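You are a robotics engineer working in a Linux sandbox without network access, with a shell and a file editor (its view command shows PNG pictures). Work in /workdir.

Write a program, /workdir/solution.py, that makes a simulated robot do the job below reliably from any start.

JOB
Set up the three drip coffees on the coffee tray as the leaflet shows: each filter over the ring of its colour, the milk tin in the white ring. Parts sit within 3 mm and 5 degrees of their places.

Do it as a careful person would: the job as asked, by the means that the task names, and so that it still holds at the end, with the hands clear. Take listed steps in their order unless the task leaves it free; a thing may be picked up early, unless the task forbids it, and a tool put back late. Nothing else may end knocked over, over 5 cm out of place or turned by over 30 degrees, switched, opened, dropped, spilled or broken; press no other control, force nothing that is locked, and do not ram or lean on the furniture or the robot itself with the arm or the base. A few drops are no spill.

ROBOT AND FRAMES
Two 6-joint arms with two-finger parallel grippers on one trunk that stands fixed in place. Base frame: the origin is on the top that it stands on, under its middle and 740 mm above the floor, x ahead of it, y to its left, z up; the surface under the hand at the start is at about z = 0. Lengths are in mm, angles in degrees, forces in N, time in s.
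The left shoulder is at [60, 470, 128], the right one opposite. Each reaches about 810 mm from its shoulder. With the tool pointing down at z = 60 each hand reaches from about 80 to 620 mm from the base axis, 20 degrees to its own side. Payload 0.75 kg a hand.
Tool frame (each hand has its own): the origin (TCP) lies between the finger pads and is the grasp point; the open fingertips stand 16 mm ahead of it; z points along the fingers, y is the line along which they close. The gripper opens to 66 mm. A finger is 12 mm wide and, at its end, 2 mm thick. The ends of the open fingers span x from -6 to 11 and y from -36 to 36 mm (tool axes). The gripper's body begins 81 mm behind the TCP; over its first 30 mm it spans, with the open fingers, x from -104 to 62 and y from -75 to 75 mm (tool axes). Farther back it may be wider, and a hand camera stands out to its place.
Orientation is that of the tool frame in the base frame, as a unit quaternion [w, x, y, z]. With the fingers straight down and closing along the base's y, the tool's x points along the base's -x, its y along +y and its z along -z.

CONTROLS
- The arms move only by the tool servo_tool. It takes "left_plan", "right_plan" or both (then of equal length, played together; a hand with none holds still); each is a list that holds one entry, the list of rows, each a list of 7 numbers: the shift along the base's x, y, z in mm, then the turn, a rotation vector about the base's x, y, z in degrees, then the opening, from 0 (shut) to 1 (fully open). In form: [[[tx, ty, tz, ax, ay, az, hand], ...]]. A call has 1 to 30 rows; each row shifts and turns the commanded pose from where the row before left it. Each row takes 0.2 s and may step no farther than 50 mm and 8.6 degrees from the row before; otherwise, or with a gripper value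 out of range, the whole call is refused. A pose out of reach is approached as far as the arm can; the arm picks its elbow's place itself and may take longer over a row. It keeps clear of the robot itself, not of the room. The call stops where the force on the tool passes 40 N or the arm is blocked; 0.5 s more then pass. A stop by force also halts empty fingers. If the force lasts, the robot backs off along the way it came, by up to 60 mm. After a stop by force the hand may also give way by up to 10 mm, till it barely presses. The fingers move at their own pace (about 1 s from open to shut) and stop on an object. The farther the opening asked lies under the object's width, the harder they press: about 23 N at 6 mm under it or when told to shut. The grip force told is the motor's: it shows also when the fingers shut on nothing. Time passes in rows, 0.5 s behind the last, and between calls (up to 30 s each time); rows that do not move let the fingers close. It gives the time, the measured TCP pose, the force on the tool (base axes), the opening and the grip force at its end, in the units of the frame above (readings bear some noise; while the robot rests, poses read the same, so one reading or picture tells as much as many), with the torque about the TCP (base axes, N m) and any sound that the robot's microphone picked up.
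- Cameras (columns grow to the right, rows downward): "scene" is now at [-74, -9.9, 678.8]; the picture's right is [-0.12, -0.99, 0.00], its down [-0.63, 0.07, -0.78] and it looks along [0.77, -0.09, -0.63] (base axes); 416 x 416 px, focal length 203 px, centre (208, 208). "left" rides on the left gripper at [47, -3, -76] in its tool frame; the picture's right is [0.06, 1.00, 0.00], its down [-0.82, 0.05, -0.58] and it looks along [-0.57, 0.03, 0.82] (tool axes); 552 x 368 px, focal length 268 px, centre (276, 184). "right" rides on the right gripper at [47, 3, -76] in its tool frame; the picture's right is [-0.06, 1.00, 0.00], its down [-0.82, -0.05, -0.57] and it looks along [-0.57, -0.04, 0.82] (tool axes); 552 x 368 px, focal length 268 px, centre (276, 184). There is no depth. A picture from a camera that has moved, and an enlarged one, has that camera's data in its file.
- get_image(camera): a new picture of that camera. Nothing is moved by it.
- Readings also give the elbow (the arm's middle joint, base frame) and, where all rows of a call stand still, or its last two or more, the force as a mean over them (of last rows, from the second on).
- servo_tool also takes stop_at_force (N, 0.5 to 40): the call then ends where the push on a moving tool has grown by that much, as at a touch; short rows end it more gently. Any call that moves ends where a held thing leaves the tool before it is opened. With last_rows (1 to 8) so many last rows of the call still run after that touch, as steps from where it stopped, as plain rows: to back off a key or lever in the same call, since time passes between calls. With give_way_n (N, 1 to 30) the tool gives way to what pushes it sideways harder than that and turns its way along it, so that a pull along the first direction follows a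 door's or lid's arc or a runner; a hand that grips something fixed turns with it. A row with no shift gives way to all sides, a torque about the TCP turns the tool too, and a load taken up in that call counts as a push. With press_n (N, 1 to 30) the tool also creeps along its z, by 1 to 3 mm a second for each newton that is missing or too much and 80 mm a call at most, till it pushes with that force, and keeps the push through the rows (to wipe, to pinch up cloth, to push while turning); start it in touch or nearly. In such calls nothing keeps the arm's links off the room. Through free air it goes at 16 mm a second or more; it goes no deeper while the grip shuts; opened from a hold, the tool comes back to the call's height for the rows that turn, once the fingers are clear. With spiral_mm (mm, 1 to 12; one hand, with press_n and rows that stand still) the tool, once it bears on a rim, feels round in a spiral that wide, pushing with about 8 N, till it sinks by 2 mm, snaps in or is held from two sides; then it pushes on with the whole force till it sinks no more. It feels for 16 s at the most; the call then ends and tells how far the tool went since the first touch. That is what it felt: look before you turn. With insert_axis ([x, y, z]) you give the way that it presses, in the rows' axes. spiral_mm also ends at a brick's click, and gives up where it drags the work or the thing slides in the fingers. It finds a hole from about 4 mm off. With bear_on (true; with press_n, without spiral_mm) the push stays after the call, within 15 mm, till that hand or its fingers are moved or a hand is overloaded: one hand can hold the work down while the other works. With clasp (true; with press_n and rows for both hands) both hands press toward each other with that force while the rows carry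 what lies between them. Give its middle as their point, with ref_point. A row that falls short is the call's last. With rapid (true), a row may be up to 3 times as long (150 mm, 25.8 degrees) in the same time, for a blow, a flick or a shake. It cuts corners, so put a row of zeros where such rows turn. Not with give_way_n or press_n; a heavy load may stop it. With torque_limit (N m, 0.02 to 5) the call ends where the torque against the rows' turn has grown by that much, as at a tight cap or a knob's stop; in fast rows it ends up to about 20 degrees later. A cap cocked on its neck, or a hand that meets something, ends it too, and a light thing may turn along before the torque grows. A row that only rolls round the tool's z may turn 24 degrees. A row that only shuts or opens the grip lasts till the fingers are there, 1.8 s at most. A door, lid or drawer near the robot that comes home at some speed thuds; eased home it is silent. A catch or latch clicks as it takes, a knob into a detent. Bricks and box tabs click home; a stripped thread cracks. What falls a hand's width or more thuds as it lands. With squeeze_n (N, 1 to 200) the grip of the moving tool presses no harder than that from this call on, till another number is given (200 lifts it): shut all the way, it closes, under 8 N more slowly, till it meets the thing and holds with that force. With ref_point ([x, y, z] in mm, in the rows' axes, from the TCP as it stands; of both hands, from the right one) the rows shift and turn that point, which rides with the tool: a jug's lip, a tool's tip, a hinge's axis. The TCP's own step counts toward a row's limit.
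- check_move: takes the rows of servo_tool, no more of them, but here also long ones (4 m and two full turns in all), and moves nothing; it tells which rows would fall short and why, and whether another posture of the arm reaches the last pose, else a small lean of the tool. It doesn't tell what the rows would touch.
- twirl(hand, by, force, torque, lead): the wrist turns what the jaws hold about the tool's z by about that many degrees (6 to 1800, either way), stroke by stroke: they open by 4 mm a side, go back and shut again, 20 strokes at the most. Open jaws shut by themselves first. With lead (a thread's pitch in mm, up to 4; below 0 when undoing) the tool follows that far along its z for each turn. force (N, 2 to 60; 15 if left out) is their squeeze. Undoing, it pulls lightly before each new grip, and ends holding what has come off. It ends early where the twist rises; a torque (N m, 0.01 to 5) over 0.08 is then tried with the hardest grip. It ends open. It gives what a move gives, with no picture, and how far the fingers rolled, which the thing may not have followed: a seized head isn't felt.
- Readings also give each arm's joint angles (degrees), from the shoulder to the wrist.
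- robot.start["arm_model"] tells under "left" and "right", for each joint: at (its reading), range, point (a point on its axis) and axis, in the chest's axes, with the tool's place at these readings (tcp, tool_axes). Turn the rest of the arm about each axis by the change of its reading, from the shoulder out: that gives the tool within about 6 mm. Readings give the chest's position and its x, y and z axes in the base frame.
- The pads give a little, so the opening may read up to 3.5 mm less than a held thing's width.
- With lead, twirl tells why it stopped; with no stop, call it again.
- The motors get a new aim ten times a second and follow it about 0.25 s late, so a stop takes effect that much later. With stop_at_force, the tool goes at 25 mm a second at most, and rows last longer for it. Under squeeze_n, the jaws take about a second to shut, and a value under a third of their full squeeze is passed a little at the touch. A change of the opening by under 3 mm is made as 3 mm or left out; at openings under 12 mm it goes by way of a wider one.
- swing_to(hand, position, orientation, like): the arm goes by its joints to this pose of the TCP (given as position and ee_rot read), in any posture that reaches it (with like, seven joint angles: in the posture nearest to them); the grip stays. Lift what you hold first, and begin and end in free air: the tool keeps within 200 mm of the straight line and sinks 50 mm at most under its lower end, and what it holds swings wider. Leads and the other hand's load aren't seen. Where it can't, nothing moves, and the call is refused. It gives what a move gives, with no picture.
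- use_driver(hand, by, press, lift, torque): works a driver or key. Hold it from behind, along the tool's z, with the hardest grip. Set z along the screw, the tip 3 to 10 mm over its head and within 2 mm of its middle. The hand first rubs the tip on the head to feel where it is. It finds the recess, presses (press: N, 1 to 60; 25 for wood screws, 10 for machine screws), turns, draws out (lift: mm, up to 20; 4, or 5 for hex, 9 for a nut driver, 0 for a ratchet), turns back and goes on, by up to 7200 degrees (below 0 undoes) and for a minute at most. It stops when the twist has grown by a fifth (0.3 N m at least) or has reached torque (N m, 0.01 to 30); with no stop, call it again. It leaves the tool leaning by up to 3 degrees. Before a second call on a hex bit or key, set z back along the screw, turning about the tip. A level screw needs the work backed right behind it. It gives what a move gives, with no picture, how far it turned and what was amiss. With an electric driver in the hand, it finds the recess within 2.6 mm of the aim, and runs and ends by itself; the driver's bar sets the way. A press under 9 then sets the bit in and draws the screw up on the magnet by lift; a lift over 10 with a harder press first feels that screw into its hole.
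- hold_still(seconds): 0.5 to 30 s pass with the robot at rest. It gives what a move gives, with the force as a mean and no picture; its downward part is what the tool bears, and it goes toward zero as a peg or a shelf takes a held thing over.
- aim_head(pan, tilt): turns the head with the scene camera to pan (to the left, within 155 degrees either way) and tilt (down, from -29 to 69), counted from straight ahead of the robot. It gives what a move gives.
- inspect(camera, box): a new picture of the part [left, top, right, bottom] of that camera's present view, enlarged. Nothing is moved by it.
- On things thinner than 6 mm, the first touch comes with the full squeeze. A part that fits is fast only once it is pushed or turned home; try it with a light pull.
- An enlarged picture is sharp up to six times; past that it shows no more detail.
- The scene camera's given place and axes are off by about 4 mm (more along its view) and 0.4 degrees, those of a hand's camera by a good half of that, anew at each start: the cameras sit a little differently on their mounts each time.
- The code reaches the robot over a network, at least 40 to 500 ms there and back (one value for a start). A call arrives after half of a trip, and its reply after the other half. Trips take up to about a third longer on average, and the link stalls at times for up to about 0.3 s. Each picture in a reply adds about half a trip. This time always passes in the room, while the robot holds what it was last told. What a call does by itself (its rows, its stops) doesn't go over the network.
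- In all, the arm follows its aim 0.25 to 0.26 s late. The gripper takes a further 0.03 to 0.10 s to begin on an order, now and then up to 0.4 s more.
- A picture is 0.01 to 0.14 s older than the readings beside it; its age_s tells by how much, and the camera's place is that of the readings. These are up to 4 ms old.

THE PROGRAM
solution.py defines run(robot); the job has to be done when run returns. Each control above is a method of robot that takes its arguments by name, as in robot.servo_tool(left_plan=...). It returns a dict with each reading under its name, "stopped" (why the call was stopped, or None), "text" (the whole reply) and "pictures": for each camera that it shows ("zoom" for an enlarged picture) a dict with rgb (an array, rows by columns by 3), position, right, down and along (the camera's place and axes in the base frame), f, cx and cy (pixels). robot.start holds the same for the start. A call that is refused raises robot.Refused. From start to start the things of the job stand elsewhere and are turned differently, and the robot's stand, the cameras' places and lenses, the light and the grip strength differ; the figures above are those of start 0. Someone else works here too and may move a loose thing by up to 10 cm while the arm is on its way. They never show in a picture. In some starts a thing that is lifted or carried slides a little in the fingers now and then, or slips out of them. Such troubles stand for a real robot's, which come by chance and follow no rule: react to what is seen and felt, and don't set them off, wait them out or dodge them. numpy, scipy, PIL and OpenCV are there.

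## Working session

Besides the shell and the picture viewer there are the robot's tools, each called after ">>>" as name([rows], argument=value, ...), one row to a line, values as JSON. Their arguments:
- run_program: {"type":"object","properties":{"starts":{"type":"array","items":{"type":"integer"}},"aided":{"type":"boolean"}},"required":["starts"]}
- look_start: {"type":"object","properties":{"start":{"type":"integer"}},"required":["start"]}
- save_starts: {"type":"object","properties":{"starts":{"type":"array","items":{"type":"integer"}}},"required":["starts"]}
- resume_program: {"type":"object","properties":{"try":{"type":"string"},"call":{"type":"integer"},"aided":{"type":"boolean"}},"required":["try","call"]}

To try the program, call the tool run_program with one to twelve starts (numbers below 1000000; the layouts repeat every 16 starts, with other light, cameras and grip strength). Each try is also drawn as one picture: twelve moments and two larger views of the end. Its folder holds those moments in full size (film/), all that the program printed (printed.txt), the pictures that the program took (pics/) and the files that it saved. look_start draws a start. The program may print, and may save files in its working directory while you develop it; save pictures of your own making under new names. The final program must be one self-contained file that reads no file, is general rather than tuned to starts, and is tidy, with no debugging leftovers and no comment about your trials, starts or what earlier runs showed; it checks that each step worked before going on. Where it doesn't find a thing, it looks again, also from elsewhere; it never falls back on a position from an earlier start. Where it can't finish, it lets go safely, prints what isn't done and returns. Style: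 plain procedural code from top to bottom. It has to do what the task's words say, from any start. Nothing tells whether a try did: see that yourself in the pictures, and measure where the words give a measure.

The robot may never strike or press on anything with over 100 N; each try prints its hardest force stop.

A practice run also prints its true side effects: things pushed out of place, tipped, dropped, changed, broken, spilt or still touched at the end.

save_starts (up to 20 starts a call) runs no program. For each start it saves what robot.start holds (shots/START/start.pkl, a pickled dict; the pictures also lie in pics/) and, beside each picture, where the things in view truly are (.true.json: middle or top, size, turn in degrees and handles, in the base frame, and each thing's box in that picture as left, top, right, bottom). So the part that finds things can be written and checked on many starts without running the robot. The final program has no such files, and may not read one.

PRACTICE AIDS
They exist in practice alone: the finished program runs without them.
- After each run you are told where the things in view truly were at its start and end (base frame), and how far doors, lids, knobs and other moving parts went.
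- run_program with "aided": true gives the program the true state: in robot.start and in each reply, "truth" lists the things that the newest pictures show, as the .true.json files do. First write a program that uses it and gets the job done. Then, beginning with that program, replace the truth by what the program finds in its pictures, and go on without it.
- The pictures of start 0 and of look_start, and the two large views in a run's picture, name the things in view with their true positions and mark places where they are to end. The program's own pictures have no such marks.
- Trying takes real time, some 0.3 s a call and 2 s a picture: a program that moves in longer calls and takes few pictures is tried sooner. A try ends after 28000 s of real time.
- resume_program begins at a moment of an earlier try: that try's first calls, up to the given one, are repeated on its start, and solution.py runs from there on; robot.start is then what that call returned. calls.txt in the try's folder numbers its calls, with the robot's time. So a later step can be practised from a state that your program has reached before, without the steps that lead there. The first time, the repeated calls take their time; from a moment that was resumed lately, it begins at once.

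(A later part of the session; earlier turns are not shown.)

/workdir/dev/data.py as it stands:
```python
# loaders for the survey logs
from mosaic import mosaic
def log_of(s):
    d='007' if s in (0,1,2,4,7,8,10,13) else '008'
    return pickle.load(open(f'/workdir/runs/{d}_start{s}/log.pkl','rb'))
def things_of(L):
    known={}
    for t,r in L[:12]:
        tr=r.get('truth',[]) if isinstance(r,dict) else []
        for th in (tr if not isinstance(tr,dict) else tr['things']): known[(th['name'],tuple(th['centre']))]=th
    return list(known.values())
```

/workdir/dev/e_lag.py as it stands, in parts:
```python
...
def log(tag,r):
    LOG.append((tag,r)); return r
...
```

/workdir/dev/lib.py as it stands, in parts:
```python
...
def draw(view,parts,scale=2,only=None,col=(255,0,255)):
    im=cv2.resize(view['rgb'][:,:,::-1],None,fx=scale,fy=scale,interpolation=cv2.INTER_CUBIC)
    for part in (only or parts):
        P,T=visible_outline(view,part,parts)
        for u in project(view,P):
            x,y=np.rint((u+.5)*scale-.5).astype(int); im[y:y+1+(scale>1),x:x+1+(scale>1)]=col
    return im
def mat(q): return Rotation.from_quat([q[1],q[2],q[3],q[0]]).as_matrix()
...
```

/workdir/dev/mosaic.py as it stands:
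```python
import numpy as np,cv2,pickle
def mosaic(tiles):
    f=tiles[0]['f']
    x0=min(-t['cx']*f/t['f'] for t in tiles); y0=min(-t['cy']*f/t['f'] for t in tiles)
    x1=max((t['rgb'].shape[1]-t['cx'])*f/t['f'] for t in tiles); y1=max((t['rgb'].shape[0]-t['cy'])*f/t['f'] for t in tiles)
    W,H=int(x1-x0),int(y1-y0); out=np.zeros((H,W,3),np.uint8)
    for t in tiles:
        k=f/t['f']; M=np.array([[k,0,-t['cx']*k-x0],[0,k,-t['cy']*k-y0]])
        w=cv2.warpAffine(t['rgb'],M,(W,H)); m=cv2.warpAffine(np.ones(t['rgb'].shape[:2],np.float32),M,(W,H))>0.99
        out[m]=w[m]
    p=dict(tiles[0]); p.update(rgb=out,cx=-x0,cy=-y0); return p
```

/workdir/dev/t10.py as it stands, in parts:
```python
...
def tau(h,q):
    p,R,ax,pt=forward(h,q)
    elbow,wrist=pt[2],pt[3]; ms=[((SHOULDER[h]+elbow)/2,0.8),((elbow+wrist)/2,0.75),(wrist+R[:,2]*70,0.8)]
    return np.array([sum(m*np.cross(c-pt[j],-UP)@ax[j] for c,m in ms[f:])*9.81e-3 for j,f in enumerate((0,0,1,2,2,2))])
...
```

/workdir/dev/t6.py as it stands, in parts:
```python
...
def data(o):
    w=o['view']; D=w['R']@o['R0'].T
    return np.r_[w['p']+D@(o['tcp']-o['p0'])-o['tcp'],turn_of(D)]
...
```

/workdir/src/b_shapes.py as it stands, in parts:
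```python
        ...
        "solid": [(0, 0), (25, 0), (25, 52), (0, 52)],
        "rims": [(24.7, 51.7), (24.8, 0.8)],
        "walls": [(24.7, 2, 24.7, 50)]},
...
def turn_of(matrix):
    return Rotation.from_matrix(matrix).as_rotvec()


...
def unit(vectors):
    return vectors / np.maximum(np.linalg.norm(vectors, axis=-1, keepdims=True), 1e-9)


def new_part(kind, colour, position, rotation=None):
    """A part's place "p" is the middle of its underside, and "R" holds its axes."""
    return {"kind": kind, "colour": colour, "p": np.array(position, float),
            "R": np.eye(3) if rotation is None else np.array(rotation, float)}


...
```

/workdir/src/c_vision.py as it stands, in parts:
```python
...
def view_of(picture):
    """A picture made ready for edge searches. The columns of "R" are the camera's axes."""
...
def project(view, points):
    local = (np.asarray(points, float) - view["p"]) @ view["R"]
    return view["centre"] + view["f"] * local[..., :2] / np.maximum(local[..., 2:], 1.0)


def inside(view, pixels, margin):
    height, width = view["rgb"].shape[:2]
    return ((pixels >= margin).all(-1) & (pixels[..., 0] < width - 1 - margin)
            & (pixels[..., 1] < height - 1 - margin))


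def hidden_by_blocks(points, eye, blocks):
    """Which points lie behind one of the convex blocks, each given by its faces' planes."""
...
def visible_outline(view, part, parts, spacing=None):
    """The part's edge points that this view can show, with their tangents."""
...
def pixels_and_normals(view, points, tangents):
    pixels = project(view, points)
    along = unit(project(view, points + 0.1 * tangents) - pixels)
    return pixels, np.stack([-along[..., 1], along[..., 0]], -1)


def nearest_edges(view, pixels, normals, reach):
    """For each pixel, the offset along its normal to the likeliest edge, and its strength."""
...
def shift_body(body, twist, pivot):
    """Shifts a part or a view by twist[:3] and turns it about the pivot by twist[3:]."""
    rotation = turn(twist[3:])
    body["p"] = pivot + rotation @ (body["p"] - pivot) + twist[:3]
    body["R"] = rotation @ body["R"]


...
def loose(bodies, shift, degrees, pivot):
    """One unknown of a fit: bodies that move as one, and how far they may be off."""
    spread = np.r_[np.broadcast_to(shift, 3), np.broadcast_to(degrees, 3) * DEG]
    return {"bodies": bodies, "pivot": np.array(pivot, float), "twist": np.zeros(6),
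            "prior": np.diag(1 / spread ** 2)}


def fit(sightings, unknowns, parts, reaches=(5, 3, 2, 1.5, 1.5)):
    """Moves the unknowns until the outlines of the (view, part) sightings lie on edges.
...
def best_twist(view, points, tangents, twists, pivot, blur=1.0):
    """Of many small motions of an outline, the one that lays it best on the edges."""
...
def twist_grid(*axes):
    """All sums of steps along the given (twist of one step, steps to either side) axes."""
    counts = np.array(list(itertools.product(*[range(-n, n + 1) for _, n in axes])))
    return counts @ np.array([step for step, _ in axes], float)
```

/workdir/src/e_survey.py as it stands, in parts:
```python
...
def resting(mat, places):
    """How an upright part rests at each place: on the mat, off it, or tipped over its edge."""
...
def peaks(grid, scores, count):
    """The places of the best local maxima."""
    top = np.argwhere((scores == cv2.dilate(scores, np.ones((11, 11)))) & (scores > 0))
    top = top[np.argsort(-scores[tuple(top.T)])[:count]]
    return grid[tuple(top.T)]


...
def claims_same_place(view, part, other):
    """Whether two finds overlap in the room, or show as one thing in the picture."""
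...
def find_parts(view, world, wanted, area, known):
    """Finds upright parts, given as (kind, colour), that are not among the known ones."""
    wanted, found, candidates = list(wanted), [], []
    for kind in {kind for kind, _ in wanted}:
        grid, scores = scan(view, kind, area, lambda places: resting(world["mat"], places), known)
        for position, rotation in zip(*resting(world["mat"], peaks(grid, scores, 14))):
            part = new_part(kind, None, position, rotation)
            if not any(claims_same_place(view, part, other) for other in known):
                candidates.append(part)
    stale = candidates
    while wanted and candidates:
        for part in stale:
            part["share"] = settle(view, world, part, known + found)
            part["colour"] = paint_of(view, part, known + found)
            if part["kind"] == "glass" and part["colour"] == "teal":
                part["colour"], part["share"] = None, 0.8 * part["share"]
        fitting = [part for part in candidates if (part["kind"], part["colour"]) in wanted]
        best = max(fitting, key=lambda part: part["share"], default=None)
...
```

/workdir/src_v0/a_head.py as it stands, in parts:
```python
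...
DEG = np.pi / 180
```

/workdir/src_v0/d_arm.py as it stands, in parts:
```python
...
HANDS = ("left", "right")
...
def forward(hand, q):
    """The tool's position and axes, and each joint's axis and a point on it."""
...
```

```bash
cd /workdir; python3 - <<'E'
p='src/b_shapes.py'; s=open(p).read()
s=s.replace('"rims": [(24.7, 51.7), (24.8, 0.8)],','"rims": [(24.8, 51.7), (24.8, 48), (24.8, 41), (24.8, 11), (24.8, 4)],')
open(p,'w').write(s)
p='src/e_survey.py'; s=open(p).read()
s=s.replace('''        for position, rotation in zip(*resting(world["mat"], peaks(grid, scores, 14))):
            part = new_part(kind, None, position, rotation)
            if not any(claims_same_place(view, part, other) for other in known):
                candidates.append(part)
''','''        guesses = [new_part(kind, None, position, rotation)
                   for position, rotation in zip(*resting(world["mat"], peaks(grid, scores, 40)))]
        candidates += [part for part in guesses
                       if not any(claims_same_place(view, part, other) for other in known)][:14]
''')
open(p,'w').write(s)
E
export OMP_NUM_THREADS=1 OPENBLAS_NUM_THREADS=1; (python3 dev/t14.py 'range(8)' > /tmp/a.txt 2>&1 & python3 dev/t14.py 'range(8,16)' > /tmp/b.txt 2>&1; wait); cat /tmp/a.txt /tmp/b.txt | cut -c1-110
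cat > /tmp/x.py <<'E'
exec(open('dev/lib.py').read()); exec(open('dev/data.py').read())
ims=[]
for s in range(16):
    W=pickle.load(open(f'/tmp/world{s}.pkl','rb')); v=W['head']
    xs,ys=np.meshgrid(np.arange(420,40,-4.),np.arange(400,-400,-4.),indexing='ij')
    im=cv2.remap(v['rgb'],np.float32(project(v,np.stack([xs,ys,0*xs],-1))),None,cv2.INTER_LINEAR); ims.append(cv2.resize(im,None,fx=2,fy=2))
cv2.imwrite('viz/a.png',np.vstack([np.hstack(ims[4*i:4*i+4]) for i in range(4)])[:,:,::-1])
E
python3 /tmp/x.py
```

```text
0 n 16 t 11 minshare 0.72 cam [ 2.1   5.8  -4.94] [-0.52  0.19  0.  ] med [0.11 0.11 0.16]
1 n 16 t 8 minshare 0.64 cam [ 0.11 -0.1   0.11] [ 0.01  0.01 -0.  ] med [0.25 0.15 0.04]
2 n 16 t 10 minshare 0.58 cam [ 0.67  3.39 -8.5 ] [-0.3   0.06  0.  ] med [0.19 0.14 0.11]
    chamber teal [ 509.48 -433.31    3.04] e [-1.3   1.46  1.78] tilt 13/13 dyaw 1 0.83
3 n 16 t 10 minshare 0.73 cam [-0.36 -1.49 -5.21] [ 0.13 -0.03  0.  ] med [0.05 0.11 0.12]
4 n 16 t 11 minshare 0.65 cam [-3.16  0.92  2.77] [-0.08 -0.28  0.  ] med [0.13 0.06 0.12]
5 n 16 t 11 minshare 0.55 cam [ 0.78  1.21 -1.47] [-0.11  0.07 -0.  ] med [0.22 0.12 0.04]
6 n 16 t 10 minshare 0.71 cam [-1.12 -0.19 -3.77] [ 0.02 -0.1  -0.  ] med [0.09 0.09 0.09]
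7 n 16 t 10 minshare 0.65 cam [1.81 2.93 3.47] [-0.26  0.16  0.  ] med [0.22 0.1  0.1 ]
8 n 16 t 11 minshare 0.70 cam [-2.63 -2.18 -8.24] [ 0.2  -0.24 -0.  ] med [0.15 0.14 0.13]
9 n 16 t 8 minshare 0.74 cam [ 3.83  3.25 -3.68] [-0.29  0.34 -0.  ] med [0.16 0.11 0.11]
10 n 16 t 9 minshare 0.73 cam [-0.53  1.12 -5.92] [-0.1  -0.05  0.  ] med [0.14 0.16 0.13]
11 n 16 t 9 minshare 0.68 cam [ 0.37  1.88 -2.13] [-0.17  0.03 -0.  ] med [0.27 0.2  0.04]
12 n 16 t 11 minshare 0.71 cam [ 0.2   1.26 -1.75] [-0.11  0.02  0.  ] med [0.18 0.08 0.07]
    lid teal [672.26 232.1    6.46] e [ 1.97  0.48 -0.6 ] tilt 13/15 dyaw 76 0.90
13 n 16 t 13 minshare 0.68 cam [ 3.36 -0.18 -1.28] [ 0.02  0.3  -0.  ] med [0.2  0.19 0.14]
    plate gold [670.39 -35.51   4.82] e [-1.87  0.09  2.07] tilt 17/18 dyaw -21 0.85
14 n 16 t 10 minshare 0.71 cam [ 1.49 -1.33 -4.96] [ 0.12  0.13 -0.  ] med [0.53 0.32 0.13]
15 n 16 t 10 minshare 0.68 cam [-2.28 -1.11  0.92] [ 0.1 -0.2 -0. ] med [0.38 0.12 0.11]
    lid red [655.22  62.37   5.94] e [ 2.23  0.41 -0.11] tilt 12/16 dyaw -18 0.98
```

View /workdir/viz/a.png

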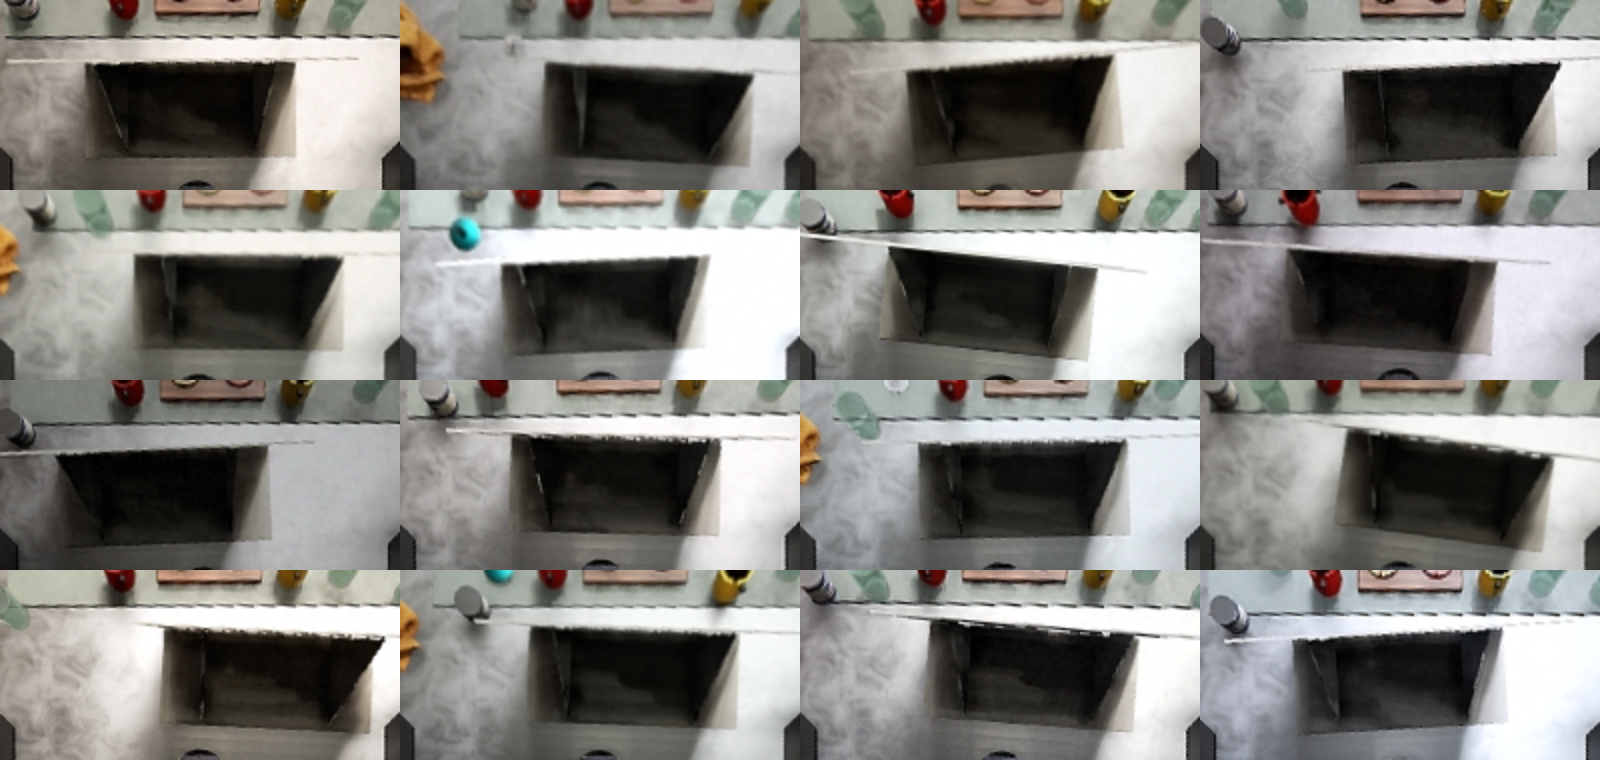

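```bash
cd /workdir; cat > dev/t15.py <<'E'
exec(open('dev/lib.py').read()); exec(open('dev/data.py').read())
# views in tool frame
V=[]
for s in range(16):
    S=pickle.load(open(f'shots/{s}/start.pkl','rb'))
    for h in HANDS:
        w=view_of(S['pictures'][h]); p=np.array(S[h+'_position']); R=mat(S[h+'_ee_rot'])
        w['p'],w['R']=(w['p']-p)@R,R.T@w['R']; w['s']=(s,h); w['open']=S[h+'_opening']; V.append(w)
for h in HANDS:
    G=[w for w in V if w['s'][1]==h]; print(h,np.mean([w['p'] for w in G],0),np.std([w['p'] for w in G],0),np.std([turn_of(w['R']@G[0]['R'].T) for w in G],0)/DEG,[int(w['f']) for w in G],np.mean([w['open'] for w in G]))
w=V[1]
def back(u,plane):
    d=w['R']@np.r_[(np.array(u)-w['centre'])/w['f'],1]; n=np.array(plane[:3]); return w['p']+d*(plane[3]-w['p']@n)/(d@n)
for name,u,pl in (('lA',(190,131),(0,1,0,-34)),('lB',(195,152),(0,1,0,-33)),('l in',(125,368),(0,1,0,-33)),('l top',(40,181),(1,0,.35,11.6)),('rA',(365,122),(0,1,0,34)),('rB',(360,145),(0,1,0,33)),('r in',(445,368),(0,1,0,33)),('r top',(488,140),(1,0,.35,11.6))):
    print(name,back(u,pl))
ims=[cv2.resize((255*(w['rgb'][80:260,100:460]/255.)**.6).astype(np.uint8),None,fx=1.5,fy=1.5) for w in V[:12]]
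cv2.imwrite('viz/a.png',np.vstack([np.hstack(ims[3*i:3*i+3]) for i in range(4)])[:,:,::-1])
E
python3 dev/t15.py
```

```text
left [ 47.04  -2.91 -75.03] [0.58 0.49 0.18] [0.06 0.05 0.05] [267, 267, 267, 267, 267, 267, 267, 267, 267, 267, 267, 267, 267, 267, 267, 267] 66.00625
right [ 47.04   2.91 -75.67] [0.69 0.6  0.1 ] [0.06 0.05 0.06] [267, 267, 267, 267, 267, 267, 267, 267, 267, 267, 267, 267, 267, 267, 267, 267] 66.00625
lA [  5.93 -34.    22.96]
lB [ -1.74 -33.    19.69]
l in [-14.35 -33.   -51.82]
l top [ 25.64 -36.77 -40.11]
rA [ 6.19 34.   21.33]
rB [-3.06 33.   20.49]
r in [-16.08  33.   -52.6 ]
r top [ 19.99  45.68 -23.98]
```

View /workdir/viz/a.png

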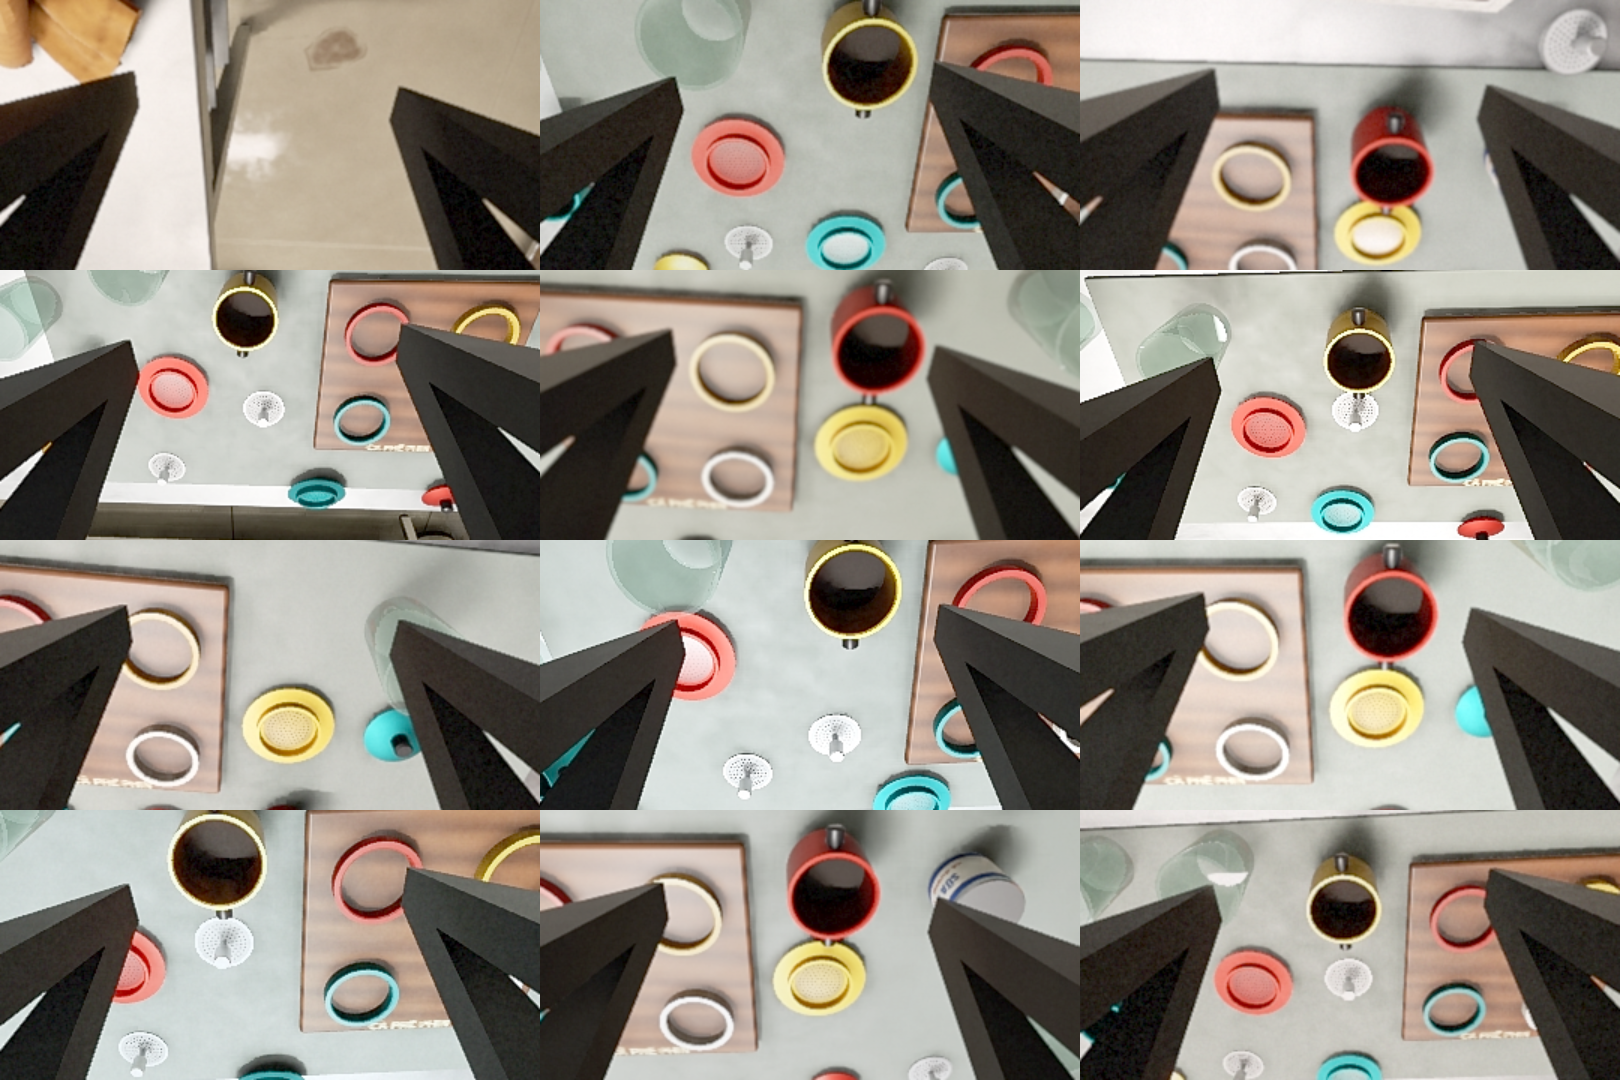

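```bash
cd /workdir; cat > dev/t16.py <<'E'
exec(open('dev/t15.py').read().split("for h in HANDS:\n    G=")[0])
for w in V:
    w['p']=np.array([47,3. if w['s'][1]=='right' else -3,-75.5]); w['p0']=w['p'].copy(); w['R0']=w['R'].copy()
# lines with the plane that each end may move in
pad=(0,1,0); back=(1,0,.35)
Lns=np.array([[(5,-33,16),(-4,-33,16)],[(-5,-33,13),(-14,-33,-35)],[(7,-35,14),(17,-42,-15)],
              [(5,33,16),(-4,33,16)],[(-5,33,13),(-14,33,-35)],[(7,35,14),(15,42,-10)]],float)
planes=[pad,pad,back]*2
f=new_part('fingers',None,[0,0,0]); f['lines']=Lns
for it in range(8):
    sup=[]
    for w in V:
        if it<4:
            w['p'],w['R']=w['p0'].copy(),w['R0'].copy()
            P,T=visible_outline(w,f,[]); tw,sc=best_twist(w,P,T,twist_grid(*[(np.r_[w['R'][:,k]*st,0,0,0],n) for k,st,n in ((0,.6,12),(1,.6,12),(2,1.5,6))]),np.zeros(3),2.5 if it<2 else 1.2)
            shift_body(w,-tw,np.zeros(3))
        u=loose([w],3,.3,[0,0,10]); sup.append(fit([(w,f)],[u],[],(6,4,3,2) if it<3 else (3,2,1.5))[0][0])
    for k,(a,b) in enumerate(f['lines']):
        t=np.linspace(.05,.95,14); P=a+np.outer(t,b-a); T=np.tile(unit(b-a),(14,1)); d=unit(np.cross(planes[k],b-a)); M=[]
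        for w in V:
            px,n=pixels_and_normals(w,P,T); m,st=nearest_edges(w,px,n,8 if it<2 else 3); g=np.sum((project(w,P+d)-px)*n,1); M.append(m/g)
        c=np.polyfit(t,np.median(M,0),1); f['lines'][k]=[a+d*c[1],b+d*(c[0]+c[1])]
    D=np.array([(w['R0']@w['R'].T@(np.array([0,0,12])-w['p'])+w['p0'])-[0,0,12] for w in V])
    print(it,'sup %.2f min %.2f'%(np.mean(sup),min(sup)),'apparent tip shift',D.mean(0),D.std(0))
    m=D.mean(0)*[1,0,1]; f['lines']+=m
    for w in V: w['p']=w['p']+m
print(f['lines'].round(1).tolist()); print(D[::2].mean(0),D[1::2].mean(0)); print(np.std([turn_of(w['R']@w['R0'].T) for w in V],0)/DEG)
ims=[draw(w,[f],2)[160:560,200:920] for w in V[:6]]
cv2.imwrite('viz/a.png',np.vstack([np.hstack(ims[2*i:2*i+2]) for i in range(3)]))
E
python3 dev/t16.py
```

```text
0 sup 0.69 min 0.63 apparent tip shift [ 2.12  0.21 -4.45] [1.72 1.49 2.99]
1 sup 0.90 min 0.79 apparent tip shift [-0.19  0.2  -0.9 ] [1.66 1.51 2.04]
2 sup 0.97 min 0.91 apparent tip shift [ 0.04  0.2  -0.05] [1.71 1.52 2.07]
3 sup 0.98 min 0.94 apparent tip shift [ 0.06  0.2  -0.04] [1.7  1.52 2.08]
4 sup 0.98 min 0.94 apparent tip shift [-0.01  0.2  -0.  ] [1.76 1.53 2.08]
5 sup 0.98 min 0.94 apparent tip shift [-0.01  0.2  -0.  ] [1.79 1.53 2.08]
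6 sup 0.98 min 0.94 apparent tip shift [-0.   0.2 -0. ] [1.8  1.53 2.07]
7 sup 0.98 min 0.94 apparent tip shift [-0.   0.2  0. ] [1.81 1.53 2.07]
[[[7.1, -33.0, 16.7], [-2.7, -33.0, 16.3]], [[-3.4, -33.0, 7.6], [-11.6, -33.0, -40.5]], [[8.4, -40.3, 10.2], [19.5, -37.0, -21.9]], [[7.1, 33.0, 16.7], [-2.8, 33.0, 16.4]], [[-3.4, 33.0, 7.6], [-11.6, 33.0, -40.5]], [[8.3, 40.6, 10.5], [17.4, 38.7, -16.6]]]
[-0.08 -0.1  -0.34] [0.07 0.49 0.35]
[0.42 0.42 0.15]
```

View /workdir/viz/a.png

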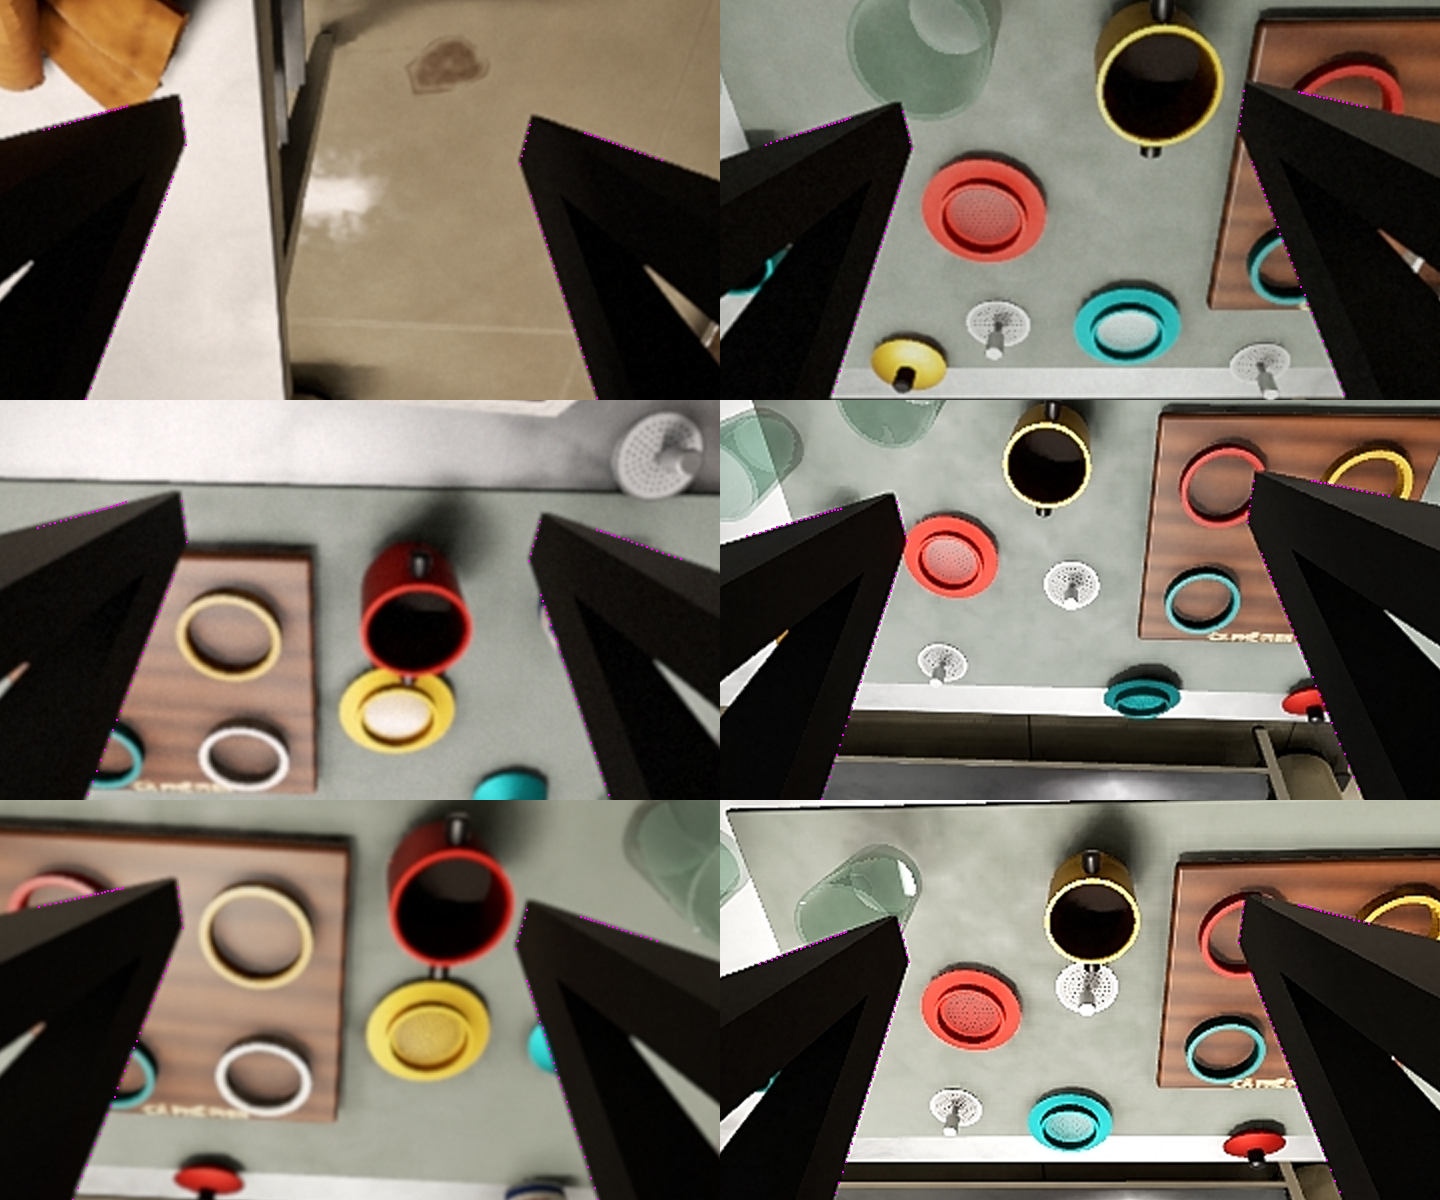

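```bash
cd /workdir; ls -la /tmp/loc.pkl; cat > /tmp/x.py <<'E'
exec(open('dev/lib.py').read())
O=[o for o in pickle.load(open('/tmp/loc.pkl','rb')) if o['sup']>0.6]
zs=np.arange(4,56,.5); A=[]; ims=[]
for o in O:
    w=o['view']; w['tones']=cv2.GaussianBlur(w['rgb'].astype(np.float32),(0,0),.8)
    for c in o['use']:
        if c['kind']!='chamber': continue
        d=w['p']-c['p']; ang=np.arctan2(np.hypot(d[0],d[1]),d[2]-62)
        if ang>.6 or not inside(w,project(w,c['p']+[0,0,62]),45) or hidden_by_blocks(np.array([c['p']+[0,0,62]]),w['p'],w['blocks'])[0] or ang<.25: continue
        a=np.arctan2(d[1],d[0])+np.pi+np.linspace(-.7,.7,30); P=np.stack(np.broadcast_arrays(26*np.cos(a)[None],26*np.sin(a)[None],zs[:,None]),-1)+c['p']
        t=np.log(cv2.remap(w['tones'],np.float32(project(w,P)),None,cv2.INTER_LINEAR)+8).mean(1); A.append(np.linalg.norm(np.gradient(t,axis=0),axis=1))
        u=project(w,c['p']+[0,0,50]).astype(int); ims.append(cv2.resize((255*(w['rgb'][u[1]-45:u[1]+45,u[0]-45:u[0]+45]/255.)**.45).astype(np.uint8),(270,270)))
y=np.mean(A,0); print(len(A),[(float(zs[k]),round(float(y[k]),3)) for k in range(1,len(y)-1) if y[k]>y[k-1] and y[k]>=y[k+1]])
cv2.imwrite('viz/a.png',np.hstack(ims[::3][:5])[:,:,::-1])
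E
python3 /tmp/x.py
```

```text
-rw-r--r-- 1 agent agent 251578120 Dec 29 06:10 /tmp/loc.pklTraceback (most recent call last):
  File "/tmp/x.py", line 12, in <module>
    u=project(w,c['p']+[0,0,50]).astype(int); ims.append(cv2.resize((255*(w['rgb'][u[1]-45:u[1]+45,u[0]-45:u[0]+45]/255.)**.45).astype(np.uint8),(270,270)))
                                                         ~~~~~~~~~~^^^^^^^^^^^^^^^^^^^^^^^^^^^^^^^^^^^^^^^^^^^^^^^^^^^^^^^^^^^^^^^^^^^^^^^^^^^^^^^^^^^^^^^^
cv2.error: OpenCV(4.12.0) /io/opencv/modules/imgproc/src/resize.cpp:4208: error: (-215:Assertion failed) !ssize.empty() in function 'resize'
```

View /workdir/viz/a.png

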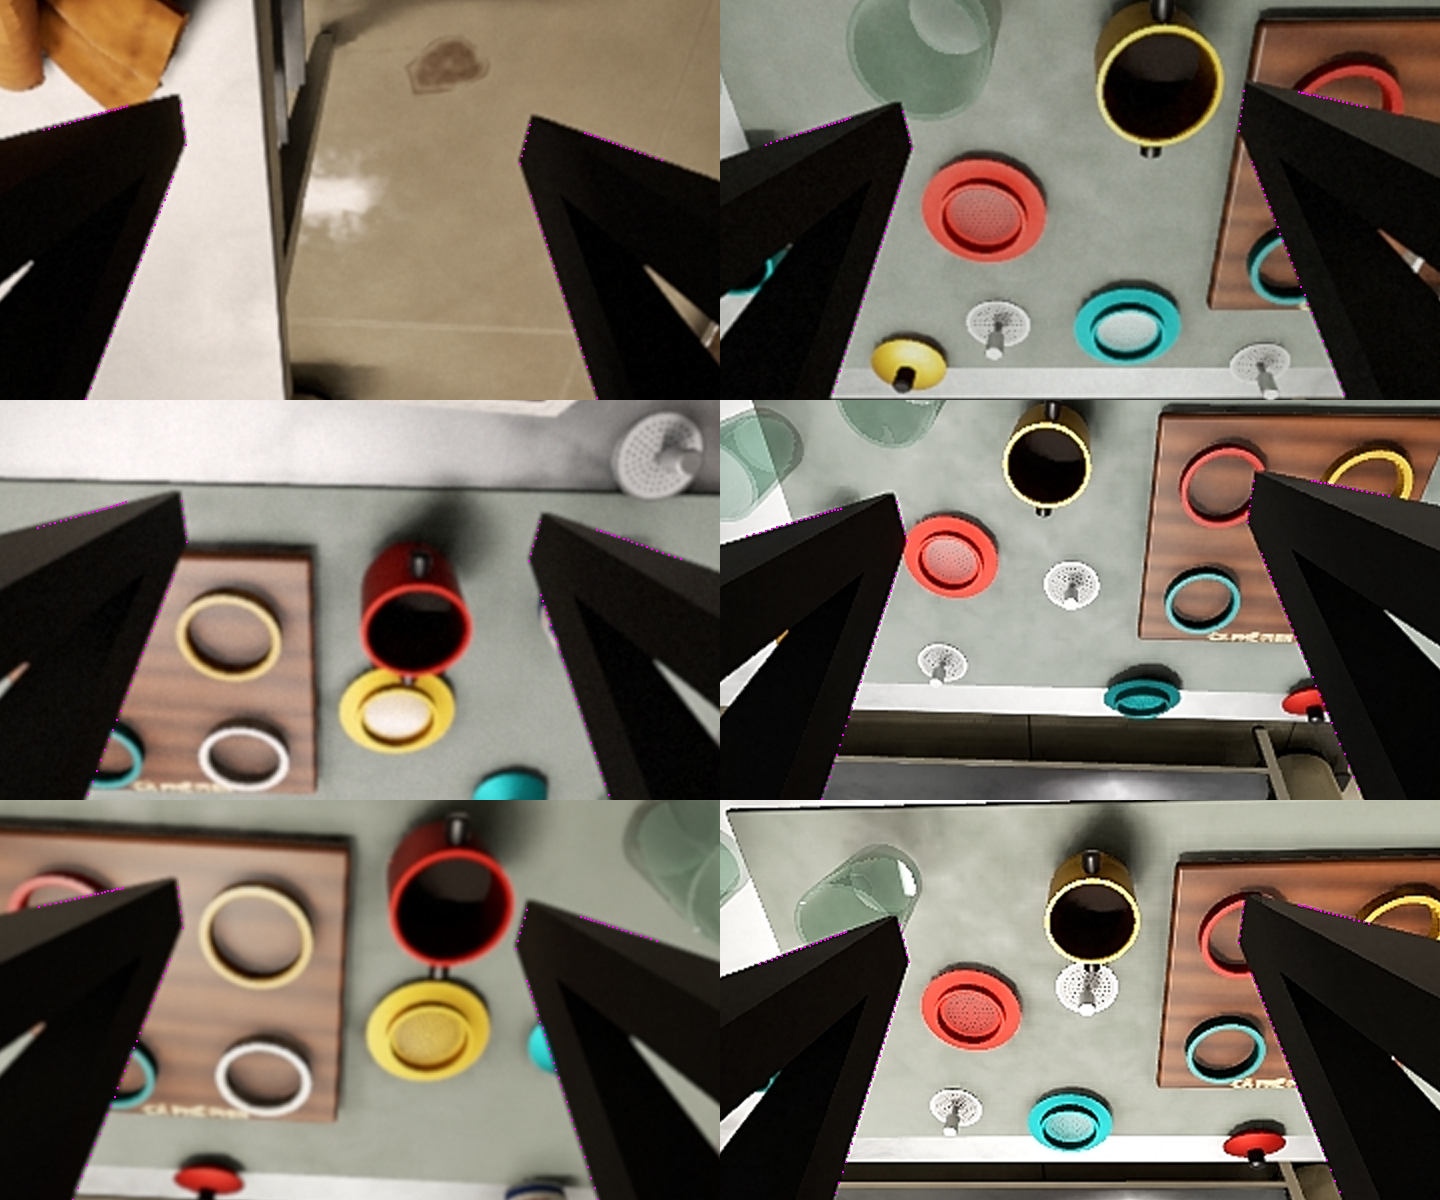

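```bash
cd /workdir; sed -i 's/c\[.p.\]+\[0,0,50\]).astype(int)/c["p"]+[0,0,62]).astype(int)/' /tmp/x.py; python3 /tmp/x.py
```

```text
15 [(9.5, 0.013), (14.0, 0.012), (21.5, 0.041), (27.0, 0.014), (28.5, 0.014), (34.5, 0.01), (38.5, 0.007), (42.0, 0.006), (44.5, 0.007), (49.0, 0.007)]
```

```bash
cd /workdir; cat > /tmp/x.py <<'E'
exec(open('dev/t10.py').read().split('for s in')[0])
D=[]
for s in (3,5,6,9,11,12,14,15):
    L=pickle.load(open(f'runs/008_start{s}/log.pkl','rb'))
    for h in HANDS:
        S=[r for t,r in L if t=='step '+h]; out=[]
        for g in S:
            p,R,ax,pt=forward(h,g['q']); t=tau(h,g['q'])
            out.append((np.cross(ax,p-pt).T*DEG,(g['qc']-g['q'])/DEG,np.sign(g['qt']-g['q0']),(g['q']-g['q0'])/DEG,np.array([1,t[1]/7.2,t[2]/3.7,1,1,1])))
        D.append(out)
for k1,k2 in ((0,0),(.3,0),(.5,0),(.3,.1),(.5,.1),(.4,.2),(.7,.1),(.2,.1)):
    E=[]
    for out in D:
        a=np.array([0,-1.25,-.55,0,-.1,0]); b=np.array([.28,.72,.46,.01,.1,.2])
        for i,(J,lag,s,dq,sc) in enumerate(out):
            pred=(a+s*b)*sc; stuck=dq*s<.06
            e=lag-pred; e=np.where(stuck&(e*s<0),0,e)
            if i%16>2: E.append(J@e)
            a=a+k1*e/sc; b=b+k2*s*e/sc
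    print(k1,k2,np.sqrt(np.mean(np.square(E),0)),np.median(np.abs(E),0))
E
python3 /tmp/x.py
```

```text
0 0 [0.66 0.68 1.35] [0.45 0.43 0.81]
0.3 0 [0.63 0.61 1.38] [0.42 0.4  0.69]
0.5 0 [0.66 0.64 1.49] [0.45 0.41 0.71]
0.3 0.1 [0.63 0.6  1.43] [0.4  0.38 0.61]
0.5 0.1 [0.66 0.63 1.54] [0.44 0.39 0.64]
0.4 0.2 [0.69 0.65 1.54] [0.43 0.42 0.65]
0.7 0.1 [0.71 0.67 1.68] [0.46 0.42 0.77]
0.2 0.1 [0.62 0.59 1.39] [0.41 0.37 0.62]
```

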